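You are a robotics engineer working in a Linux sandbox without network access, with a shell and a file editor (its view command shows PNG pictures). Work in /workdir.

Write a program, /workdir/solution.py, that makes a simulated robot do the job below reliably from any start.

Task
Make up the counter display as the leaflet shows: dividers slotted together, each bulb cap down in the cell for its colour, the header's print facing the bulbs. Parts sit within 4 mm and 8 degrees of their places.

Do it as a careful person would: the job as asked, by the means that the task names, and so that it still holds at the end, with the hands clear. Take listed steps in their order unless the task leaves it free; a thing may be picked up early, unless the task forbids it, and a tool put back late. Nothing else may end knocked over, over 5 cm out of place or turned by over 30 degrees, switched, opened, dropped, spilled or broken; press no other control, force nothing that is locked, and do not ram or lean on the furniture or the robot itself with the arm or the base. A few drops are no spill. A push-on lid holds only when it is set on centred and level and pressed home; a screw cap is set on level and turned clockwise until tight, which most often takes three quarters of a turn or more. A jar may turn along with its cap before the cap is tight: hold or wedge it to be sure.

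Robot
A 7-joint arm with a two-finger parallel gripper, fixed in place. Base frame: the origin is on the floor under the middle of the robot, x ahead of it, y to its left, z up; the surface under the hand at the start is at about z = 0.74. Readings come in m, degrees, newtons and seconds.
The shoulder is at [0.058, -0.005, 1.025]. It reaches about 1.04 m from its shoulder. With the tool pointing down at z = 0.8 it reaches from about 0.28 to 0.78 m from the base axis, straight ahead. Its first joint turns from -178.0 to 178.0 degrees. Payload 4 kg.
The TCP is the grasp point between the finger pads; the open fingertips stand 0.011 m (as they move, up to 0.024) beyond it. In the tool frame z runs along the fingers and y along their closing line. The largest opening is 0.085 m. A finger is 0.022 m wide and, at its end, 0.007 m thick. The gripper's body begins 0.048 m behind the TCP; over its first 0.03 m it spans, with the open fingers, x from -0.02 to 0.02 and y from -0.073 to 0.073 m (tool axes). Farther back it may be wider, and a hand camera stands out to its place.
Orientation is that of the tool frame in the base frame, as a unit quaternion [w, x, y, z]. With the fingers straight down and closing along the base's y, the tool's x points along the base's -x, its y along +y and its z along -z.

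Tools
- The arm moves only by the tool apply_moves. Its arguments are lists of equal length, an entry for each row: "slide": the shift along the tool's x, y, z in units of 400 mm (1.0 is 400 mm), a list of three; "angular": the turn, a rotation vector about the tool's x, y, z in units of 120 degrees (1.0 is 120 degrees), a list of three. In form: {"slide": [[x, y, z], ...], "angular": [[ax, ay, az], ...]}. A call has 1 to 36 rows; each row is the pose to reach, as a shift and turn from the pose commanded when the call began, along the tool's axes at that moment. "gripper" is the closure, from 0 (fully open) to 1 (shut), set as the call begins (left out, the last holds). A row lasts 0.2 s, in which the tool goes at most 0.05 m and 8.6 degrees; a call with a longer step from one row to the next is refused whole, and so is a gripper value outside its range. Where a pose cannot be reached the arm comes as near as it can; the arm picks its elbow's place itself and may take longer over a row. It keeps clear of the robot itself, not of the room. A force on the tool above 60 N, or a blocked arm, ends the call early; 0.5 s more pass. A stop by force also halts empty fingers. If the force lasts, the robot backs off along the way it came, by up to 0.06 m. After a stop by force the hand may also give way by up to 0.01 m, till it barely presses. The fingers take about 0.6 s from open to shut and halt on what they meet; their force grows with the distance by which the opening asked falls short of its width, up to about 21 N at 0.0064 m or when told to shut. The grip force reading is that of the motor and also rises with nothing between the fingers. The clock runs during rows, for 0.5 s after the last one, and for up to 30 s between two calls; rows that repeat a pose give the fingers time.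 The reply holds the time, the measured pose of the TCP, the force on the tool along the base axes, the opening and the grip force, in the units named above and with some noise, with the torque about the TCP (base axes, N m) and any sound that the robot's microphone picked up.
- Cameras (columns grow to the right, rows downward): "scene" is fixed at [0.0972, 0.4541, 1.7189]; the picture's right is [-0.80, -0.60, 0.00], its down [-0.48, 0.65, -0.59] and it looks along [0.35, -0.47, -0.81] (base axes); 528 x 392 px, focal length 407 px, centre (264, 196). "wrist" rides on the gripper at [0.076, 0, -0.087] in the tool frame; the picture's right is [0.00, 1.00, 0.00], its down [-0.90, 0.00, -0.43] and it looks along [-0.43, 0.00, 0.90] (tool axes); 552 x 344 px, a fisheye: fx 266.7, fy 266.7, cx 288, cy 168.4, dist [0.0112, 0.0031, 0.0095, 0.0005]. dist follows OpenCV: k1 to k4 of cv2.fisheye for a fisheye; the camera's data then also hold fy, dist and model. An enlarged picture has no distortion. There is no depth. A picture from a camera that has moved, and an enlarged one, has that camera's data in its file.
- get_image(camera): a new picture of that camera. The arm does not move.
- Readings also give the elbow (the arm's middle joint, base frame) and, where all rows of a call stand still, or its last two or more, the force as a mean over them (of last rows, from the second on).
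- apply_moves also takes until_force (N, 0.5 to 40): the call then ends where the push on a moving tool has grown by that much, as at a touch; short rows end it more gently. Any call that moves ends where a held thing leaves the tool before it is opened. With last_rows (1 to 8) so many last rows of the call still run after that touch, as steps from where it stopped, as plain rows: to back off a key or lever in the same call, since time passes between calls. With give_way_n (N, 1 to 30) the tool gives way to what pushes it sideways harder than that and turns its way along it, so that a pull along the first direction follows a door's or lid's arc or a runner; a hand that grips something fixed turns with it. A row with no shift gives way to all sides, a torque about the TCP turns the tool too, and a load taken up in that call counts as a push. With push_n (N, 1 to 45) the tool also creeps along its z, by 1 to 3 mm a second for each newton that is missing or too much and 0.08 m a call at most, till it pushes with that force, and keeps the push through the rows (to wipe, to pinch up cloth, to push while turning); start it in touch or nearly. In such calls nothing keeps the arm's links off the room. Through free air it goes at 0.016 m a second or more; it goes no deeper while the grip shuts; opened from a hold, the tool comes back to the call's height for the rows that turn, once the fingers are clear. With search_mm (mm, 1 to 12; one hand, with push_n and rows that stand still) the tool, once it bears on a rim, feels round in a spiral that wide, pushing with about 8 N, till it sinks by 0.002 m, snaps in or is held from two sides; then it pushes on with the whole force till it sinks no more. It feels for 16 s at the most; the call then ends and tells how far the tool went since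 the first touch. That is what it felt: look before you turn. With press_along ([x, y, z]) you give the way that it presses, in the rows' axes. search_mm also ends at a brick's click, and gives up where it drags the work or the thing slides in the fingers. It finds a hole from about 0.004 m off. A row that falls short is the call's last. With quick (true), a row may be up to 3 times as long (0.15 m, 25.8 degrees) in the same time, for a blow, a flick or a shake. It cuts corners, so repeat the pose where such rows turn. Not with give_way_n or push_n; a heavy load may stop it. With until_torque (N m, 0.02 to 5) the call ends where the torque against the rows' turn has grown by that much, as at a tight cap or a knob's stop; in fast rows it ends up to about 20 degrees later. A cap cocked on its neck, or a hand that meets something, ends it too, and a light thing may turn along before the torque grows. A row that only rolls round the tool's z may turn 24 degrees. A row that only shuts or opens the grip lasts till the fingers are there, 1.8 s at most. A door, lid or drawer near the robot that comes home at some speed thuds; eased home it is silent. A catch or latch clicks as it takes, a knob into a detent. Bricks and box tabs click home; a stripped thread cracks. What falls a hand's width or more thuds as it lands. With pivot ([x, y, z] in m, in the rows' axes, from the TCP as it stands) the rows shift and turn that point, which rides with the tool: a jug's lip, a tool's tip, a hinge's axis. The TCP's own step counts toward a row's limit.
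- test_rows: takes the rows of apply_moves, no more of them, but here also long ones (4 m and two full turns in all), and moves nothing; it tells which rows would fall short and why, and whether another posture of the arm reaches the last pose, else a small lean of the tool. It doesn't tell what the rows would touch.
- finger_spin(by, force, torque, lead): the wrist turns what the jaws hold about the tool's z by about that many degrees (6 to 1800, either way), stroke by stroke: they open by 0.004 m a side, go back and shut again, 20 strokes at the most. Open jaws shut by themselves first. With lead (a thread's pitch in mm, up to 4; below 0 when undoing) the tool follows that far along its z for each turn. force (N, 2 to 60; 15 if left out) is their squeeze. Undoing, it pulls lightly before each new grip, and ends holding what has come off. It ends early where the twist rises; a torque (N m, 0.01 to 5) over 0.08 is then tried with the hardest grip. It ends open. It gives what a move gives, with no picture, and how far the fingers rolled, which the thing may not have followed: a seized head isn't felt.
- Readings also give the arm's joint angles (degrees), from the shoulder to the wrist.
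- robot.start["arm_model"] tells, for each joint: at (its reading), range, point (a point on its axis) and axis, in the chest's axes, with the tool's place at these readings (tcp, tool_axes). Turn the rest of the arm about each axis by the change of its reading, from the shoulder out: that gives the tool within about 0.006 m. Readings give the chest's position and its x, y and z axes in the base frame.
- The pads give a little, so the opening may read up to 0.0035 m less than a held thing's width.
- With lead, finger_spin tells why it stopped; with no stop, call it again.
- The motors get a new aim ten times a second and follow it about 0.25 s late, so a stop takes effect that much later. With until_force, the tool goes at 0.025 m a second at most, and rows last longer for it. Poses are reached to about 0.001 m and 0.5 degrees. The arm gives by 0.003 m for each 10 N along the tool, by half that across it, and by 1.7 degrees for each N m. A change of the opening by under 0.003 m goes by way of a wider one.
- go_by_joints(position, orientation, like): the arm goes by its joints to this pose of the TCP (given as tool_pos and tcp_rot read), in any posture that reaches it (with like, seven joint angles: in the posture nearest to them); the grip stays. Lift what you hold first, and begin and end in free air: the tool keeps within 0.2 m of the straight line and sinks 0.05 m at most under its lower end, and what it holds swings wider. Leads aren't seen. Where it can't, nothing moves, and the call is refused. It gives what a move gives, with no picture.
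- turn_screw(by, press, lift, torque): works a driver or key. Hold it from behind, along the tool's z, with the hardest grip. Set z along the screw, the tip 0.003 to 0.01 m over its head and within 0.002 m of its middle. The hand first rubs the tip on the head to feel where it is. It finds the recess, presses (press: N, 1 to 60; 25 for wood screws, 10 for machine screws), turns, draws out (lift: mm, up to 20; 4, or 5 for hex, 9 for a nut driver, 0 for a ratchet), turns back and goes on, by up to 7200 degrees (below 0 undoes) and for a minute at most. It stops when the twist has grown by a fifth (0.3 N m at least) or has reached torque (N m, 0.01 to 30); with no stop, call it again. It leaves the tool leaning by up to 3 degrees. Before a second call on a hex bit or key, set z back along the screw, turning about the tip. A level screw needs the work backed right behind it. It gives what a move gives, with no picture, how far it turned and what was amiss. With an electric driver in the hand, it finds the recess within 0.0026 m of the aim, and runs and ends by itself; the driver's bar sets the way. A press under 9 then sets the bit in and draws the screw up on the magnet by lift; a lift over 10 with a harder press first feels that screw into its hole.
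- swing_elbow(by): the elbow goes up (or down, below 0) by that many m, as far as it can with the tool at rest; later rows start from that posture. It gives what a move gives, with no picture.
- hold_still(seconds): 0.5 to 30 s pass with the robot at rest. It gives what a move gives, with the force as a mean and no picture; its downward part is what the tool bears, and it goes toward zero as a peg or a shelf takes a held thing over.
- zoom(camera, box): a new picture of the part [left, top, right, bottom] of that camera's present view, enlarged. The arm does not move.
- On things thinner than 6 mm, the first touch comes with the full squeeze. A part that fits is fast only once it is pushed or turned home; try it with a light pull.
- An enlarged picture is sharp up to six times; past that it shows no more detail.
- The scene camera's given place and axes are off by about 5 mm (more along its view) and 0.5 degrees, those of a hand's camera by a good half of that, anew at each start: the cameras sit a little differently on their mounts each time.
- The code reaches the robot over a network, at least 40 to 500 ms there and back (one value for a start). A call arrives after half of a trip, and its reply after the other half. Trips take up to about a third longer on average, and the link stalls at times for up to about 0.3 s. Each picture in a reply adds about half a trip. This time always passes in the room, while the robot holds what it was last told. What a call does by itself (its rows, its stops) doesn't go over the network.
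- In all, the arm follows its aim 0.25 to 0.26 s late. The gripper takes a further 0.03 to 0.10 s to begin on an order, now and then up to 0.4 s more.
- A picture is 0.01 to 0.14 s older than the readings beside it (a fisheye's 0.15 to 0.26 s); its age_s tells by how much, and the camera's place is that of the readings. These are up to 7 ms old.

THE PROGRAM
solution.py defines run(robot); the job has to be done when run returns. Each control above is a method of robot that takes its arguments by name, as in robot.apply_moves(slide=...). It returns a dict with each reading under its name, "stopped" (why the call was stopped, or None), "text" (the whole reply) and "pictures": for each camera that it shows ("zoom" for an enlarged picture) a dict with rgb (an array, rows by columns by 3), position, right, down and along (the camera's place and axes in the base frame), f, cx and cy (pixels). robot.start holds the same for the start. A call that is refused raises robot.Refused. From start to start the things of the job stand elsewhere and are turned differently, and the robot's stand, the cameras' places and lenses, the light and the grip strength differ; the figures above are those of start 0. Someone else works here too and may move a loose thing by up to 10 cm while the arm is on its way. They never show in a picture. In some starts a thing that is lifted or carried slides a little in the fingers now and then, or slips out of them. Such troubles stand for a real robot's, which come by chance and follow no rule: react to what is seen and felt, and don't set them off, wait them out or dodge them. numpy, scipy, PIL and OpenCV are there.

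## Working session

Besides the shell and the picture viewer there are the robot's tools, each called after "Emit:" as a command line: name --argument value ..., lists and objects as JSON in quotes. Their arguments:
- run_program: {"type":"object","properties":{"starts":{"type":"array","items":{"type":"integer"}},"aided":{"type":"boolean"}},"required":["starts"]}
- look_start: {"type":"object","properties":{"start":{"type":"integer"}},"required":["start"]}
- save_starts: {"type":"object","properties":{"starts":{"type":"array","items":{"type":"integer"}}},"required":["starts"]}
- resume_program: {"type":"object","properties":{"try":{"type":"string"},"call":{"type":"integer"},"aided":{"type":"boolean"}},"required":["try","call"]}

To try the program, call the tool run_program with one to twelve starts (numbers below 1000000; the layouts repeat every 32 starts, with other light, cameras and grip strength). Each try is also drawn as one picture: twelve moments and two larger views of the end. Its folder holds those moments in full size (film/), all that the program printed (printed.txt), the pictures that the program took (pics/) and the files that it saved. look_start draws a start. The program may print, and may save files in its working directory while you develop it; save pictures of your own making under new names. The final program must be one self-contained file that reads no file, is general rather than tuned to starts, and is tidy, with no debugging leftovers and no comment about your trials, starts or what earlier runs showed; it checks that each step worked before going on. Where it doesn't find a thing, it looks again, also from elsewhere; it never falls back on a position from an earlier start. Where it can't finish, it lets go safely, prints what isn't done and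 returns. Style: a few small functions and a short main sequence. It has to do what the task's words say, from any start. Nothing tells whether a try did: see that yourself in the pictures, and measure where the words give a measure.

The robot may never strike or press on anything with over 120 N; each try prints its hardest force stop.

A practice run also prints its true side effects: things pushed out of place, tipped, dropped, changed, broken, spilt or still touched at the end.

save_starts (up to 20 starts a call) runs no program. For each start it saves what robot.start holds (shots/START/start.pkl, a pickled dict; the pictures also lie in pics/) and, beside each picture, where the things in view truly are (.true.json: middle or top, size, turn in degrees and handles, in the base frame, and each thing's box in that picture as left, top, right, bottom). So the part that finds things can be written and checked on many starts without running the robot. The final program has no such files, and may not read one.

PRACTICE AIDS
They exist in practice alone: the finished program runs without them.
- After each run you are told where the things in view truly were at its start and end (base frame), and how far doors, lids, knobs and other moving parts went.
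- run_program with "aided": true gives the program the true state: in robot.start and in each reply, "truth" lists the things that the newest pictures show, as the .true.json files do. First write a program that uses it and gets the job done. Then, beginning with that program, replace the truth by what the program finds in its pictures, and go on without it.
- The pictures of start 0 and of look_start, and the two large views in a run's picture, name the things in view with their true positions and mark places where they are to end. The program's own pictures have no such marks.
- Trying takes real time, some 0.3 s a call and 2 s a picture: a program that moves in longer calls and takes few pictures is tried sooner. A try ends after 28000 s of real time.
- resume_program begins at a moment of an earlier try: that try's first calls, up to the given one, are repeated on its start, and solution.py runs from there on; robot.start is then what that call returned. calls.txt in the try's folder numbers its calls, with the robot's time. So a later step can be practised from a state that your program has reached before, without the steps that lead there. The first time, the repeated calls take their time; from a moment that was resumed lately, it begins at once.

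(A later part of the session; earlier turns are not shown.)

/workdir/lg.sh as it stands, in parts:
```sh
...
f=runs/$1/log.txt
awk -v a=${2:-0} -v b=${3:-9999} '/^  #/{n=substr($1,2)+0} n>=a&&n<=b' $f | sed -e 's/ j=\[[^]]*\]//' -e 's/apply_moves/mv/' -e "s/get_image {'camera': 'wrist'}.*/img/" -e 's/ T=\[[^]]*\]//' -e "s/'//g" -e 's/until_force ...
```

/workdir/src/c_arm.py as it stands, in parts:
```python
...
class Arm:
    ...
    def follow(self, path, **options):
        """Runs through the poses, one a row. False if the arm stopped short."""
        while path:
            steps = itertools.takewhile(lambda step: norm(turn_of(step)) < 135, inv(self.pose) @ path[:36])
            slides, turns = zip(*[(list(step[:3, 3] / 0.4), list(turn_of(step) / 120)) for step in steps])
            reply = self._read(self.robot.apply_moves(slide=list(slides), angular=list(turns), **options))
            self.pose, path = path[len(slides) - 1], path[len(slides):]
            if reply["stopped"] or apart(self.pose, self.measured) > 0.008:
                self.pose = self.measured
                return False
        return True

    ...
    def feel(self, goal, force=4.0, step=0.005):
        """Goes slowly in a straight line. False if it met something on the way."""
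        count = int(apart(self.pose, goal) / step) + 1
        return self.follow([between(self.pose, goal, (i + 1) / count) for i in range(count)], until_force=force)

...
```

```bash
cd /workdir; f(){ sed -n "$2" runs/065_start$1/log.txt | sed "s/np.float64//g; s/'name.*'centre'//; s/'size.*'yaw'//; s/T=.*w=/w=/; s/the force on the tool changed.*/FORCE/; s/apply_moves/mv/; s/until_force/uf/; s/ t=[0-9.]*//" | grep -v "higher look\|get_image" | cut -c1-170; }; echo == 1019; f 1019 255,305p;  echo == 1015; f 1015 205,250p; echo == 1028; f 1028 290,350p
```

```text
== 1019
NOTE edge plan ((-0.089), -16, 24, 0, 0) [8.9, 17.6, 1.6, 0.0, 0.0, 0.0]
  #149 mv {'gripper': 0.635, 'rows': 21} p=[0.0537, 0.5999, 0.808] F=[0.0, -0.1, 1.2] w=0.0307 g=0.0 j=[61, 61, -34, 68, 1, 59, -142]  
  #150 mv {'rows': 2} p=[0.0498, 0.6016, 0.8077] F=[-0.4, -0.3, 0.1] w=0.0307 g=0.0 j=[62, 61, -34, 68, 1, 59, -142]  
  #151 mv {'rows': 2} p=[0.0511, 0.6016, 0.8087] F=[-0.1, -0.4, 0.3] w=0.0307 g=0.1 j=[61, 61, -34, 68, 1, 59, -142]  
  #152 mv {'uf': 3.0, 'rows': 14} p=[0.0306, 0.6014, 0.7739] F=[0.5, -0.8, 1.2] w=0.0307 g=0.0 j=[63, 64, -33, 70, 1, 54, -142]  
NOTE edge grip off [-0.0006 -0.0008 -0.0002]
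  #153 mv {'gripper': 1.0, 'rows': 1} p=[0.0292, 0.6018, 0.7766] F=[-1.7, -1.2, 3.3] w=0.0024 g=28.9 j=[63, 64, -33, 70, 1, 54, -142]  
  #154 mv {'rows': 8} p=[0.0305, 0.6023, 0.8085] F=[0.2, -1.1, 0.1] w=0.0024 g=27.6 j=[63, 61, -33, 69, 0, 58, -143]  
  #155 mv {'rows': 18} p=[0.3683, 0.4605, 0.8517] F=[0.4, -0.3, -0.7] w=0.0024 g=28.1 j=[28, 49, -36, 82, 13, 54, -106]  
   tray fit [0.0002 0.0002 0.0492] [24. 14.  2. 19. 56.] [24. 14.  2. 21. 59.]
   held None tray [0.0002 0.0002]
  #157 mv {'uf': 3.0, 'rows': 9} p=[0.3677, 0.4596, 0.8135] F=[-0.2, -0.1, 0.4] w=0.0024 g=28.6 j=[29, 51, -34, 84, 13, 49, -105] stopped in row 9: FORCE
NOTE flipped
  #158 mv {'rows': 7} p=[0.3755, 0.4673, 0.8139] F=[-0.6, 0.3, -1.0] w=0.0024 g=28.5 j=[40, 74, -27, 33, 5, 102, -105]  
  #159 mv {'gripper': 0.588, 'rows': 1} p=[0.3756, 0.4673, 0.8142] F=[0.3, 0.0, 0.2] w=0.0348 g=0.0 j=[40, 74, -27, 33, 5, 102, -105]  
  #160 mv {'rows': 5} p=[0.3903, 0.4697, 0.8599] F=[0.1, 0.4, -0.8] w=0.0348 g=0.0 j=[42, 74, -27, 23, 5, 112, -105]  
  #161 mv {'rows': 20} p=[0.2774, 0.5058, 0.9276] F=[-0.2, -0.6, 0.2] w=0.0348 g=0.0 j=[45, 45, -43, 73, 30, 73, -43]  
   strip fit [-0.0016 -0.0005  0.001   0.5563  0.4715  0.0089] [1.     0.9583 0.9583 1.    ] [np.float32(0.0060708225), np.float32(0.46146905)]
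NOTE strip 0.88 [0.31  0.537 0.791] top toward -144 slope -0.6
   TRUE strip err mm [ 0.2  0.5 -2. ] {: [0.309, 0.537, 0.789], : -54.0, 'tilt': 90, 'foot_top_z': [0.788, 0.791]}
GRIP (0.062, 180, 0, -45, 180) 50.185114055814815
  #163 mv {'gripper': 0.635, 'rows': 19} p=[0.2401, 0.5656, 0.8317] F=[-0.2, -0.6, 0.7] w=0.0306 g=0.0 j=[68, 49, -33, 108, 102, 56, -45]  
  #164 mv {'uf': 4.0, 'rows': 9} p=[0.2674, 0.5808, 0.7995] F=[-0.3, -0.5, -0.5] w=0.0306 g=0.0 j=[66, 54, -30, 105, 107, 54, -46]  
  #165 mv {'rows': 2} p=[0.2652, 0.5818, 0.7988] F=[0.2, -0.8, 0.0] w=0.0306 g=0.0 j=[67, 54, -30, 104, 106, 55, -46]  
  #166 mv {'gripper': 0.788, 'rows': 1} p=[0.2651, 0.5818, 0.7989] F=[-0.2, 0.2, -0.4] w=0.0181 g=0.2 j=[67, 54, -30, 104, 107, 55, -46]  
  #167 mv {'rows': 4} p=[0.2662, 0.5816, 0.7992] F=[0.1, 0.3, 0.4] w=0.0181 g=0.4 j=[67, 54, -30, 104, 107, 55, -46]  
  #168 mv {'gripper': 0.841, 'rows': 1} p=[0.2662, 0.5816, 0.7992] F=[0.2, 0.8, -0.4] w=0.0132 g=0.0 j=[67, 54, -30, 104, 107, 55, -46]  
  #169 mv {'rows': 4} p=[0.2681, 0.5827, 0.8004] F=[-1.0, 0.1, 0.4] w=0.0132 g=0.6 j=[67, 54, -30, 104, 106, 55, -46]  
  #170 mv {'gripper': 0.894, 'rows': 1} p=[0.2673, 0.5828, 0.8012] F=[-0.8, 0.4, -0.5] w=0.0084 g=0.2 j=[67, 54, -30, 104, 106, 54, -46]  
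  #171 mv {'rows': 4} p=[0.2689, 0.5837, 0.8024] F=[0.7, 0.5, 0.5] w=0.0084 g=0.3 j=[66, 54, -30, 104, 106, 54, -45]  
  #172 mv {'gripper': 0.941, 'rows': 1} p=[0.2684, 0.5846, 0.8031] F=[0.1, 1.7, 2.2] w=0.0022 g=13.9 j=[67, 54, -30, 104, 106, 54, -45]  
  #173 mv {'rows': 4} p=[0.2697, 0.5844, 0.8044] F=[-0.7, -0.5, -1.4] w=0.006 g=0.3 j=[66, 54, -30, 104, 106, 54, -45]  
  #174 mv {'rows': 9} p=[0.2815, 0.5929, 0.8114] F=[-0.5, -0.8, 0.4] w=0.006 g=0.0 j=[49, 68, -56, 58, 53, 76, 30]  
  #175 mv {'uf': 4.0, 'rows': 4} p=[0.2848, 0.5948, 0.8298] F=[-0.7, -0.2, 0.7] w=0.006 g=0.1 j=[50, 66, -57, 57, 52, 78, 31]  
  #176 mv {'gripper': 1.0, 'rows': 1} p=[0.2846, 0.5952, 0.8293] F=[-0.1, 0.3, -0.4] w=0.0001 g=27.5 j=[50, 66, -57, 57, 52, 78, 31]  
  #177 mv {'gripper': 0.776, 'rows': 1} p=[0.2846, 0.5952, 0.8294] F=[-0.2, -0.8, 0.2] w=0.0185 g=0.1 j=[50, 66, -57, 57, 52, 78, 31]  
  #178 mv {'rows': 5} p=[0.2834, 0.593, 0.881] F=[-0.2, 0.4, 0.4] w=0.0185 g=0.0 j=[50, 63, -57, 54, 49, 83, 33]  
  #179 mv {'rows': 18} p=[0.2752, 0.5894, 1.0231] F=[0.1, -0.8, 0.5] w=0.0185 g=0.0 j=[58, 53, -47, 36, 36, 99, -52]  
   stray 0.37456343 [0.2136 0.4549 0.758 ]
  #181 mv {'rows': 18} p=[0.2861, 0.5967, 1.0206] F=[0.2, 0.4, 0.1] w=0.0185 g=0.1 j=[57, 58, -60, 31, 49, 103, 78]  
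  #182 mv {'rows': 9} p=[0.2911, 0.5984, 1.0199] F=[0.6, 0.0, -0.5] w=0.0185 g=0.1 j=[57, 60, -65, 29, 54, 105, 128]  
   stray 0.31993502 [0.3196 0.5509 0.774 ]
  #184 mv {'rows': 10} p=[-0.0059, 0.6785, 1.0186] F=[0.0, -1.2, 0.1] w=0.0185 g=0.0 j=[88, 62, -60, 20, 54, 103, 106]  
   stray 0.1141529 [-0.054   0.6716  0.742 ]
  #186 mv {'rows': 18} p=[-0.0154, 0.6685, 1.0188] F=[1.7, 0.5, -0.1] w=0.0185 g=0.0 j=[86, 58, -52, 28, 44, 98, -27]  
  #187 mv {'rows': 9} p=[-0.0195, 0.6664, 1.0197] F=[-0.3, 0.4, 0.4] w=0.0185 g=0.0 j=[87, 57, -48, 29, 40, 97, -76]  
== 1015
  #124 mv {'gripper': 1.0, 'rows': 1} p=[0.4966, 0.3286, 0.7778] F=[-1.8, -0.6, 3.3] w=0.0026 g=25.3 j=[42, 62, 44, 81, -68, 82, -82]  
  #125 mv {'rows': 8} p=[0.4976, 0.3289, 0.8093] F=[-0.1, 0.0, 0.0] w=0.0026 g=24.9 j=[43, 60, 46, 80, -67, 85, -84]  
  #126 mv {'rows': 23} p=[0.5411, 0.1656, 0.8505] F=[0.3, -0.2, -0.9] w=0.0026 g=25.5 j=[30, 58, 36, 61, -31, 94, 2]  
   tray fit [ 0.0005 -0.0011  0.0914] [24. 15.  0. 16. 40.] [24. 16.  0. 16. 55.]
   held None tray [ 0.0005 -0.0011]
   TRUE held divider moved in hand mm (tool axes) [ -8.2  -0.4 -18. ] left after look None tilt 175
  #128 mv {'uf': 3.0, 'rows': 9} p=[0.5437, 0.1645, 0.8158] F=[-0.3, 0.1, -0.1] w=0.0026 g=24.9 j=[30, 61, 35, 62, -31, 90, 3] stopped in row 9: FORCE
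NOTE flipped
  #129 mv {'rows': 7} p=[0.5449, 0.1752, 0.8178] F=[-0.5, 1.0, 0.0] w=0.0026 g=25.0 j=[40, 72, 42, 43, -20, 105, -18]  
  #130 mv {'gripper': 0.588, 'rows': 1} p=[0.5449, 0.1751, 0.8178] F=[0.9, 0.1, -0.3] w=0.0346 g=0.1 j=[40, 72, 42, 43, -20, 105, -18]  
  #131 mv {'rows': 5} p=[0.5554, 0.1886, 0.862] F=[0.2, -0.4, -0.4] w=0.0346 g=0.1 j=[38, 72, 42, 33, -19, 114, -19]  
  #132 mv {'rows': 20} p=[0.4445, 0.1368, 0.9293] F=[0.4, 0.3, 0.4] w=0.0346 g=0.0 j=[36, 21, 22, 105, -10, 56, 80]  
   strip fit [-0.0013 -0.0001  0.0013  0.1178 -0.2388  0.0097] [1.     1.     0.9583 0.9583] [np.float32(0.010437459), np.float32(0.44220355)]
NOTE strip 0.88 [0.445 0.174 0.791] top toward -98 slope -0.1
   TRUE strip err mm [-0.8 -0.2 -2.3] {: [0.446, 0.174, 0.789], : -8.0, 'tilt': 90, 'foot_top_z': [0.788, 0.791]}
GRIP (0.014, 180, 0, -45, 180) 42.6045019587834
  #134 mv {'gripper': 0.635, 'rows': 19} p=[0.4363, 0.1349, 0.9698] F=[0.4, -0.3, -0.5] w=0.0306 g=0.0 j=[39, 16, 45, 112, -38, 61, -18]  
  #135 mv {'gripper': 0.635, 'rows': 17} p=[0.4265, 0.1358, 0.9698] F=[-1.5, 0.4, -0.5] w=0.0306 g=0.0 j=[33, 26, 60, 120, -62, 80, -111]  
  #136 mv {'gripper': 0.635, 'rows': 8} p=[0.4242, 0.1348, 0.8295] F=[-0.5, 0.3, -1.0] w=0.0306 g=0.0 j=[21, 49, 50, 128, -81, 82, -100]  
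  #137 mv {'uf': 4.0, 'rows': 9} p=[0.4304, 0.1673, 0.7979] F=[0.0, -0.7, 0.1] w=0.0306 g=0.1 j=[24, 53, 46, 128, -88, 80, -99]  
  #138 mv {'gripper': 0.788, 'rows': 1} p=[0.4307, 0.1675, 0.7991] F=[0.9, 1.0, 2.2] w=0.0183 g=1.7 j=[24, 53, 46, 128, -88, 81, -99]  
  #139 mv {'rows': 4} p=[0.4306, 0.1674, 0.7991] F=[0.7, 1.1, 3.1] w=0.0183 g=1.4 j=[24, 53, 46, 128, -88, 81, -99]  
  #140 mv {'gripper': 0.841, 'rows': 1} p=[0.431, 0.1678, 0.7982] F=[0.7, 2.8, 2.3] w=0.0141 g=1.0 j=[24, 53, 46, 128, -88, 81, -99]  
  #141 mv {'rows': 4} p=[0.4318, 0.1684, 0.7995] F=[-0.8, 0.1, 0.8] w=0.0136 g=0.1 j=[24, 53, 46, 128, -88, 80, -100]  
  #142 mv {'gripper': 0.894, 'rows': 1} p=[0.4319, 0.1691, 0.8001] F=[-0.4, 1.8, 2.0] w=0.0095 g=0.7 j=[24, 53, 46, 128, -88, 80, -100]  
  #143 mv {'rows': 4} p=[0.4311, 0.1698, 0.8014] F=[0.1, -0.1, 0.3] w=0.0093 g=0.1 j=[24, 52, 46, 128, -88, 80, -100]  
  #144 mv {'gripper': 0.941, 'rows': 1} p=[0.4314, 0.1707, 0.8016] F=[-0.6, 0.1, 1.7] w=0.0058 g=0.8 j=[24, 52, 46, 128, -88, 80, -100]  
  #145 mv {'rows': 4} p=[0.4314, 0.172, 0.8024] F=[-0.4, 0.1, -0.1] w=0.0052 g=0.1 j=[24, 52, 46, 128, -88, 80, -100]  
  #146 mv {'rows': 9} p=[0.4333, 0.1854, 0.8107] F=[0.5, 0.2, -0.5] w=0.0052 g=0.6 j=[68, 51, 68, 112, -57, 59, -161]  
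  #147 mv {'uf': 4.0, 'rows': 4} p=[0.4327, 0.1885, 0.8287] F=[-0.1, -0.4, 0.0] w=0.0052 g=0.1 j=[70, 49, 70, 112, -55, 61, -163]  
  #148 mv {'gripper': 1.0, 'rows': 1} p=[0.4327, 0.1886, 0.8286] F=[0.6, 0.7, 0.6] w=0.0002 g=22.6 j=[70, 49, 70, 112, -55, 61, -163]  
  #149 mv {'gripper': 0.776, 'rows': 1} p=[0.4327, 0.1886, 0.8286] F=[0.2, -0.4, -0.1] w=0.0189 g=0.0 j=[70, 49, 70, 112, -55, 61, -163]  
  #150 mv {'rows': 5} p=[0.435, 0.1885, 0.8788] F=[-0.1, -0.6, 0.8] w=0.0189 g=0.1 j=[72, 45, 74, 108, -48, 66, -167]  
  #151 mv {'rows': 20} p=[0.4276, 0.1895, 1.0063] F=[-0.5, 0.6, 0.6] w=0.0189 g=0.2 j=[67, 22, 55, 96, -19, 72, -64]  
  #152 mv {'rows': 9} p=[0.4243, 0.1894, 1.0212] F=[0.0, 0.5, -0.1] w=0.0189 g=0.2 j=[59, 18, 42, 94, -12, 73, -22]  
   stray 0.27412167 [0.3812 0.1628 0.742 ]
  #154 mv {'rows': 18} p=[0.4384, 0.1879, 1.0204] F=[0.0, -0.1, 0.0] w=0.0189 g=0.1 j=[39, 17, 17, 92, -5, 72, 102]  
  #155 mv {'rows': 9} p=[0.4431, 0.1875, 1.0204] F=[-0.9, 0.7, -0.3] w=0.0189 g=0.1 j=[33, 18, 10, 90, -3, 72, 149]  
   stray 0.25696868 [0.4572 0.0668 0.742 ]
  #157 mv {'rows': 9} p=[0.5302, 0.4293, 1.0227] F=[-0.7, -0.6, -1.1] w=0.0189 g=0.0 j=[44, 50, 7, 33, -5, 97, 132]  
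   stray 0.1077841 [0.48   0.4375 0.742 ]
== 1028
NOTE edge grip off [-0.0007  0.0005  0.0004]
  #176 mv {'gripper': 1.0, 'rows': 1} p=[0.1287, 0.4728, 0.7678] F=[0.2, -0.6, -0.3] w=0.0024 g=36.7 j=[85, 42, -1, 106, 14, 29, -156]  
  #177 mv {'rows': 8} p=[0.1291, 0.4724, 0.801] F=[0.2, -0.7, -0.6] w=0.0024 g=37.3 j=[84, 38, -2, 104, 13, 33, -154]  
  #178 mv {'rows': 24} p=[0.3995, 0.3972, 0.8391] F=[0.7, 0.0, -0.2] w=0.0024 g=36.5 j=[34, 44, -27, 86, 23, 55, -13]  
   tray fit [-0.      0.0006 -0.1512] [ 0. 14.  0. 19. 66.] [ 0. 15.  0. 21. 67.]
   held None tray [-0.      0.0006]
  #180 mv {'uf': 3.0, 'rows': 9} p=[0.4024, 0.3978, 0.8054] F=[-1.0, 0.6, 0.7] w=0.0024 g=35.9 j=[34, 47, -25, 88, 24, 51, -14] stopped in row 9: FORCE
NOTE flipped
  #181 mv {'rows': 7} p=[0.4074, 0.3946, 0.8073] F=[1.2, 0.0, -0.3] w=0.0024 g=36.8 j=[11, 60, -42, 80, 8, 58, 11]  
  #182 mv {'gripper': 0.588, 'rows': 1} p=[0.4076, 0.3945, 0.8078] F=[-0.2, -0.3, -0.4] w=0.0345 g=0.0 j=[11, 60, -42, 80, 8, 58, 11]  
  #183 mv {'rows': 5} p=[0.4189, 0.3859, 0.8539] F=[-0.3, -0.1, 0.0] w=0.0345 g=0.0 j=[10, 56, -44, 77, 7, 64, 11]  
  #184 mv {'rows': 19} p=[0.3737, 0.3063, 0.9279] F=[-0.1, 0.1, 0.4] w=0.0345 g=0.1 j=[6, 39, -62, 97, 37, 67, 66]  
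   strip fit [-0.0014 -0.      0.0003  1.0839 -0.1445  0.0216] [0.9583 1.     0.9167 0.9583] [np.float32(0.012096733), np.float32(0.30126786)]
NOTE strip 0.8 [0.361 0.32  0.79 ] top toward 152 slope -1.1
   TRUE strip err mm [-0.2 -0.  -1.3] {: [0.361, 0.32, 0.789], : 62.0, 'tilt': 90, 'foot_top_z': [0.788, 0.791]}
GRIP (0.014, 180, 10, -45, 0) 59.146186683115566
  #186 mv {'gripper': 0.635, 'rows': 20} p=[0.3386, 0.3625, 0.8288] F=[0.2, 0.4, -0.7] w=0.0307 g=0.1 j=[64, 54, -23, 90, 55, 82, -55]  
  #187 mv {'uf': 4.0, 'rows': 10} p=[0.3623, 0.3399, 0.7974] F=[0.6, -0.7, -0.1] w=0.0307 g=0.0 j=[61, 56, -21, 93, 58, 77, -58]  
  #188 mv {'gripper': 0.788, 'rows': 1} p=[0.363, 0.3404, 0.7981] F=[0.6, -0.7, 1.4] w=0.0179 g=0.9 j=[62, 56, -21, 93, 58, 77, -58]  
  #189 mv {'rows': 4} p=[0.3627, 0.3405, 0.798] F=[0.5, -0.6, 1.4] w=0.0181 g=1.3 j=[62, 56, -21, 93, 58, 77, -58]  
  #190 mv {'gripper': 0.841, 'rows': 1} p=[0.3634, 0.3401, 0.799] F=[1.3, -1.4, 5.6] w=0.0146 g=2.5 j=[61, 56, -21, 93, 58, 77, -57]  
  #191 mv {'rows': 4} p=[0.3646, 0.3406, 0.8] F=[-0.1, 0.2, 0.9] w=0.0134 g=0.6 j=[61, 56, -21, 93, 58, 77, -57]  
  #192 mv {'gripper': 0.894, 'rows': 1} p=[0.3643, 0.3398, 0.7993] F=[-1.8, 1.1, -0.3] w=0.0093 g=0.0 j=[61, 56, -21, 93, 58, 77, -57]  
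  #193 mv {'rows': 4} p=[0.3658, 0.3392, 0.8017] F=[-0.7, 0.6, 0.4] w=0.0093 g=0.1 j=[61, 55, -21, 93, 58, 77, -57]  
  #194 mv {'gripper': 0.941, 'rows': 1} p=[0.3665, 0.34, 0.8021] F=[1.1, -1.4, 2.3] w=0.0038 g=2.6 j=[61, 55, -21, 93, 58, 77, -57]  
  #195 mv {'rows': 4} p=[0.3675, 0.339, 0.8033] F=[0.4, 0.3, 0.0] w=0.0025 g=1.1 j=[61, 55, -21, 93, 58, 77, -57]  
  #196 mv {'rows': 9} p=[0.38, 0.3323, 0.8112] F=[-0.6, -0.2, -0.3] w=0.0025 g=1.7 j=[24, 51, -43, 90, 37, 65, -16]  
NOTE seized 0.0025
  #197 mv {'gripper': 0.918, 'rows': 1} p=[0.38, 0.3324, 0.8112] F=[0.0, -0.1, 0.0] w=0.0077 g=0.1 j=[24, 51, -43, 90, 37, 65, -16]  
  #198 mv {'uf': 4.0, 'rows': 4} p=[0.3823, 0.332, 0.8301] F=[0.1, 0.6, 0.2] w=0.0077 g=0.1 j=[23, 50, -43, 89, 36, 67, -15]  
  #199 mv {'gripper': 1.0, 'rows': 1} p=[0.3823, 0.3327, 0.8315] F=[0.5, -0.2, 3.5] w=0.0 g=32.4 j=[23, 49, -43, 89, 36, 67, -15]  
  #200 mv {'gripper': 0.776, 'rows': 1} p=[0.3818, 0.3325, 0.8292] F=[-0.2, -0.5, -0.4] w=0.0189 g=0.1 j=[23, 50, -43, 88, 36, 67, -14]  
  #201 mv {'rows': 5} p=[0.3836, 0.3371, 0.8779] F=[0.1, -0.4, -0.5] w=0.0189 g=0.0 j=[23, 46, -45, 85, 33, 73, -12]  
  #202 mv {'rows': 10} p=[0.3759, 0.3307, 1.0215] F=[1.1, 0.3, 0.1] w=0.0189 g=0.0 j=[18, 28, -45, 83, 20, 77, -32]  
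   stray 0.3293057 [0.2655 0.4048 0.758 ]
  #204 mv {'rows': 18} p=[0.3876, 0.3375, 1.0207] F=[0.2, 0.6, -0.1] w=0.0189 g=0.0 j=[7, 44, -77, 80, 42, 88, 83]  
  #205 mv {'rows': 8} p=[0.3916, 0.3394, 1.0206] F=[0.5, -0.7, 0.2] w=0.0189 g=0.1 j=[7, 50, -87, 79, 51, 95, 119]  
   stray 0.2436261 [0.2735 0.4228 0.742 ]
  #207 mv {'rows': 12} p=[0.0736, 0.5475, 1.0225] F=[0.7, 1.0, 0.0] w=0.0189 g=0.1 j=[60, 51, -75, 62, 49, 96, 93]  
   stray 0.10074189 [0.2044 0.6573 0.774 ]
  #209 mv {'rows': 18} p=[0.0626, 0.5424, 1.0197] F=[-0.4, -0.5, -1.2] w=0.0189 g=0.1 j=[67, 41, -49, 64, 30, 87, -28]  
  #210 mv {'rows': 9} p=[0.0586, 0.5398, 1.0197] F=[0.5, 0.4, 0.5] w=0.0189 g=0.0 j=[72, 38, -36, 65, 21, 84, -73]  
   stray 0.050636195 [0.2064 0.4053 0.79  ]
  #212 mv {'rows': 7} p=[0.1902, 0.4475, 1.0234] F=[1.1, 0.4, 0.4] w=0.0189 g=0.1 j=[48, 28, -42, 81, 19, 78, -47]  
   stray 0.15021695 [0.3276 0.3241 0.774 ]
  #214 mv {'rows': 18} p=[0.2012, 0.4584, 1.0245] F=[-0.6, -0.3, -0.1] w=0.0189 g=0.0 j=[36, 43, -75, 78, 41, 89, 67]  
  #215 mv {'rows': 9} p=[0.2042, 0.4619, 1.0254] F=[0.2, 0.4, 0.0] w=0.0189 g=0.0 j=[35, 50, -85, 76, 50, 95, 111]  
   stray 0.18110435 [0.3236 0.4141 0.742 ]
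  #217 mv {'rows': 7} p=[0.0851, 0.551, 0.9614] F=[-0.7, 0.9, 0.3] w=0.0189 g=0.0 j=[58, 54, -72, 69, 51, 89, 80]  
   rack [0.27, 0.23, 0.17, 0.06] 0.0028284271247461927
   card fit [-0.0063 -0.588 ] 1 40
   card fit [0. 0.] 0 40
```

```bash
cd /workdir; ls; wc -l src/*; cat src/h_stray.py
```

```text
build.py
dev
ends
lg.sh
mont.py
pics
runs
shots
solution.py
src
start0
v
  145 src/a_head.py
  145 src/b_view.py
  197 src/c_arm.py
  246 src/d_find.py
  192 src/e_job.py
   78 src/f_put.py
  154 src/g_cards.py
  161 src/h_bulbs.py
  155 src/h_stray.py
   97 src/i_seat.py
   38 src/z_main.py
 1608 total


# ---------------------------------------------------------------- a divider that has fallen over

EDGE_GAP = 0.031


def measure_strip(bench, kind, guess):
    """The pose of a lying divider from a close look, or None."""
    for view in looks_along(bench, guess, 0.23):
        score, strip = search_strip(view, kind, guess[:2, 3], 0.04, bearing(guess[:, 0]) + np.arange(-15, 16))
        strip = fit_strip(view, kind, strip) if score > 0.45 else None
        DEV.strip(score, strip, kind) #DEV
        if strip is not None:
            return strip
    return None


def find_stray(bench, slot, sides):
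    """Looks under the hand, at the rack and at the tray, from one side or both, for a divider that lies on its face."""
    kind, card, looked = RACK_SLOTS[slot], bench.card(slot), []
    below = shift(*(bench.arm.pose - card)[:2, 3]) @ card
    for place in (below, card, between(card, bench.tray @ shift(z=RIM), 0.5), bench.tray @ shift(z=RIM)):
        if any(norm((place - other)[:2, 3]) < 0.1 for other in looked):
            continue
        looked.append(place)
        for view in itertools.islice(looks_along(bench, place, 0.34), sides):
            score, guess = search_strip(view, kind, place[:2, 3], 0.14, np.arange(0, 180, 2))
            trace('   stray', score, guess[:3, 3] if score else '') #DEV
            strip = measure_strip(bench, kind, guess) if score > 0.42 else None
            if strip is not None:
                return strip
    return None


def on_edge(strip):
    """The pose that a lying divider would have if it were stood up on its bottom edge."""
    height = CARD_SIZE["long divider"][2]
    return strip @ shift(0, -height / 2, height)


def rests(kind):
    """Places in the tray's frame where a divider can lie with room under it: from the front wall to the
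    back wall, or across the long dividers."""
    slope = np.degrees(np.arctan2(BACK_RIM - RIM, TRAY_BACK - TRAY_FRONT)) if kind == "long divider" else 0
    offsets = (0.004,) if slope else (-0.008, -0.02)
    return [shift(x, y, (RIM + BACK_RIM) / 2) @ turn(X, slope) @ turn(UP, yaw + skew)
            for x, skew in ((0.04, 0), (0.09, 0), (0.04, -20), (0.04, 20)) for y in offsets for yaw in (90, 270)]


def plan_edge_grip(bench, slot, strip, seat):
    """Chooses how to hold a lying divider between its edges: (tool in its frame, the hand's lean across it, where
    to lay it), or None. Only the fingertips may brush against the next card in the rack."""
    kind, hand, solids = RACK_SLOTS[slot], hand_outline(EDGE_GAP), bench.obstacles(slot)
    (length, _, height), body = CARD_SIZE[kind], hand[hand[:, 2] < tips(EDGE_GAP) - 0.02]
    rack = solid(bench.rack, (-0.075, -0.1, 0), (0.075, 0.14, RACK_TOP), 0.003)
    bare, places = [rack] + bench.obstacles(slot, margin=0.0)[1:], rests(kind)

    def grip(offset, pitch, roll, side):
        room = placed(strip, offset * X)[2] - TABLE - np.sin(np.radians(np.abs([pitch, roll]))) @ (0.011, 0.024)
        return shift(offset, 0, -min(0.013, room)) @ turn(Y, pitch) @ turn(UP, side) @ DOWN @ shift(z=-tips(height))

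    def reaching(pose):
        return max(strain(pose), strain(pose @ shift(z=-0.04)), strain(shift(z=0.04) @ pose))

    @functools.cache
    def picking(offset, pitch, roll, side):
        pick = strip @ turn(X, roll) @ grip(offset, pitch, roll, side)
        cost = reaching(pick) + crowding(placed(pick, hand), bare)
        return cost if cost == np.inf else cost + crowding(
            np.r_[placed(pick, body), placed(pick @ shift(z=-0.03), body)], solids[1:])

    @functools.cache
    def standing_up(index):
        return 0 if plan_card_grip(bench, slot, on_edge(bench.tray @ places[index]), seat, "lying") else np.inf

    def costs(offset, pitch, roll, side, index):
        yield 100 * abs(offset) + 60 * abs(places[index][0, 0])
        on_table = placed(strip, offset * X)[2] < TABLE + 0.008
        yield 5 * (abs(pitch) + abs(roll)) if on_table else 0.5 * abs(pitch) + (roll - 12) ** 2 / 15
        yield picking(offset, pitch, roll, side)
        down = bench.tray @ places[index] @ grip(offset, pitch, roll, side)
        yield reaching(down)
        yield crowding(placed(down, hand), solids)
        yield standing_up(index)

    offsets = np.linspace(-1, 1, 17) * (length / 2 - 0.003)
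    options = itertools.product(offsets, range(-40, 41, 8), range(-28, 29, 4), (0, 180), range(len(places)))
    best = cheapest(options, costs)
    trace('NOTE edge plan', best, best and [round(float(c), 1) for c in costs(*best)]) #DEV
    return best and (grip(*best[:4]), turn(X, best[2]), places[best[4]])


def lay_on_tray(bench, slot, strip, seat):
    """Lifts a lying divider by its edges and lays it across the tray. Returns its pose there, or None.
    One that has flipped round between the pads is let go at a slant, so that it falls flat."""
    arm, (length, _, height) = bench.arm, CARD_SIZE[RACK_SLOTS[slot]]
    plan = plan_edge_grip(bench, slot, strip, seat)
    if plan is None:
        raise Unfinished(f"a fallen {RACK_SLOTS[slot]} is out of reach")
    (grip, lean, rest), outline = plan, strokes(box(-length / 2, length / 2, -height / 2, height / 2), 8)[:, 0]
    pick = strip @ lean @ grip
    arm.travel(pick @ shift(z=-0.04), EDGE_GAP)
    arm.trim(pick @ shift(z=-0.04), np.zeros(3))
    arm.feel(shift(*(arm.pose - arm.measured)[:2, 3]) @ pick, 3.0, 0.003)
    trace('NOTE edge grip off', (arm.measured - pick)[:3, 3]) #DEV
    if not 0.0012 < arm.grip(0) < 1.15 * height:
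        let_go(arm, EDGE_GAP)
        return None
    held = inv(shift(z=min(0.003, (arm.measured - pick)[2, 3])) @ grip)
    arm.load = placed(held, outline)
    arm.line(shift(z=0.035) @ arm.pose, 0.008)
    aim(bench, rest, held, outline, lambda view, strip: None)
    arm.feel(shift(z=-0.004) @ bench.tray @ rest @ inv(held), 3.0)
    if arm.opening < height / 2:
        trace('NOTE flipped') #DEV
        arm.line(shift(z=0.004) @ arm.pose @ held @ turn(X, 30) @ inv(held))
    let_go(arm, EDGE_GAP + 0.004)
    return bench.tray @ rest


def stand_up(arm, card, lean, grip):
    """Squeezes a divider that lies on the tray, with the hand leaning so that its edges slide round, then turns
    it upright. The upper finger keeps still, as a stop for the bottom edge. False if something is in the way."""
    hinge, astride = shift(z=PINCHES["lying"][1]), card @ lean @ ASTRIDE @ grip
    arm.travel(astride @ shift(z=-0.045), EDGE_GAP)
    if not arm.feel(astride):
        let_go(arm, EDGE_GAP)
        return False
    arm.trim(astride, np.zeros(3))
    for width in (0.018, 0.0135, 0.009, 0.005):
        arm.grip(width)
        hand = shift(0, width / 2, ASTRIDE[2, 3]) @ grip
        arm.line(card @ lean @ hand)
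    turned = arm.glide([card @ inv(hinge) @ turn(turn_of(lean), part) @ hinge @ hand for part in np.linspace(1, 0, 10)])
    if arm.opening < 0.0032:  # the fingers have seized it, but must still slide up along it
        trace('NOTE seized', arm.opening) #DEV
        arm.grip(0.007)
    return turned


def take_stray(bench, slot, strip, seat):
    """Takes a lying divider by way of the tray, where a finger can get under it. Returns as take_card does."""
    arm, kind = bench.arm, RACK_SLOTS[slot]
    rest = lay_on_tray(bench, slot, strip, seat)
    strip = None if rest is None else measure_strip(bench, kind, rest)
    if strip is None:
        return None
    card = on_edge(rest @ standing(*placed(inv(rest), strip[:3, 3])[:2], bearing((inv(rest) @ strip)[:, 0])))
    plan = plan_card_grip(bench, slot, card, seat, "lying")
    if plan is None:
        return None
    grip, lean, place = plan
    lifted = stand_up(arm, card, lean, grip) and lift_card(arm, kind, card @ grip, inv(grip))
    return (place, inv(grip)) if lifted else None
```

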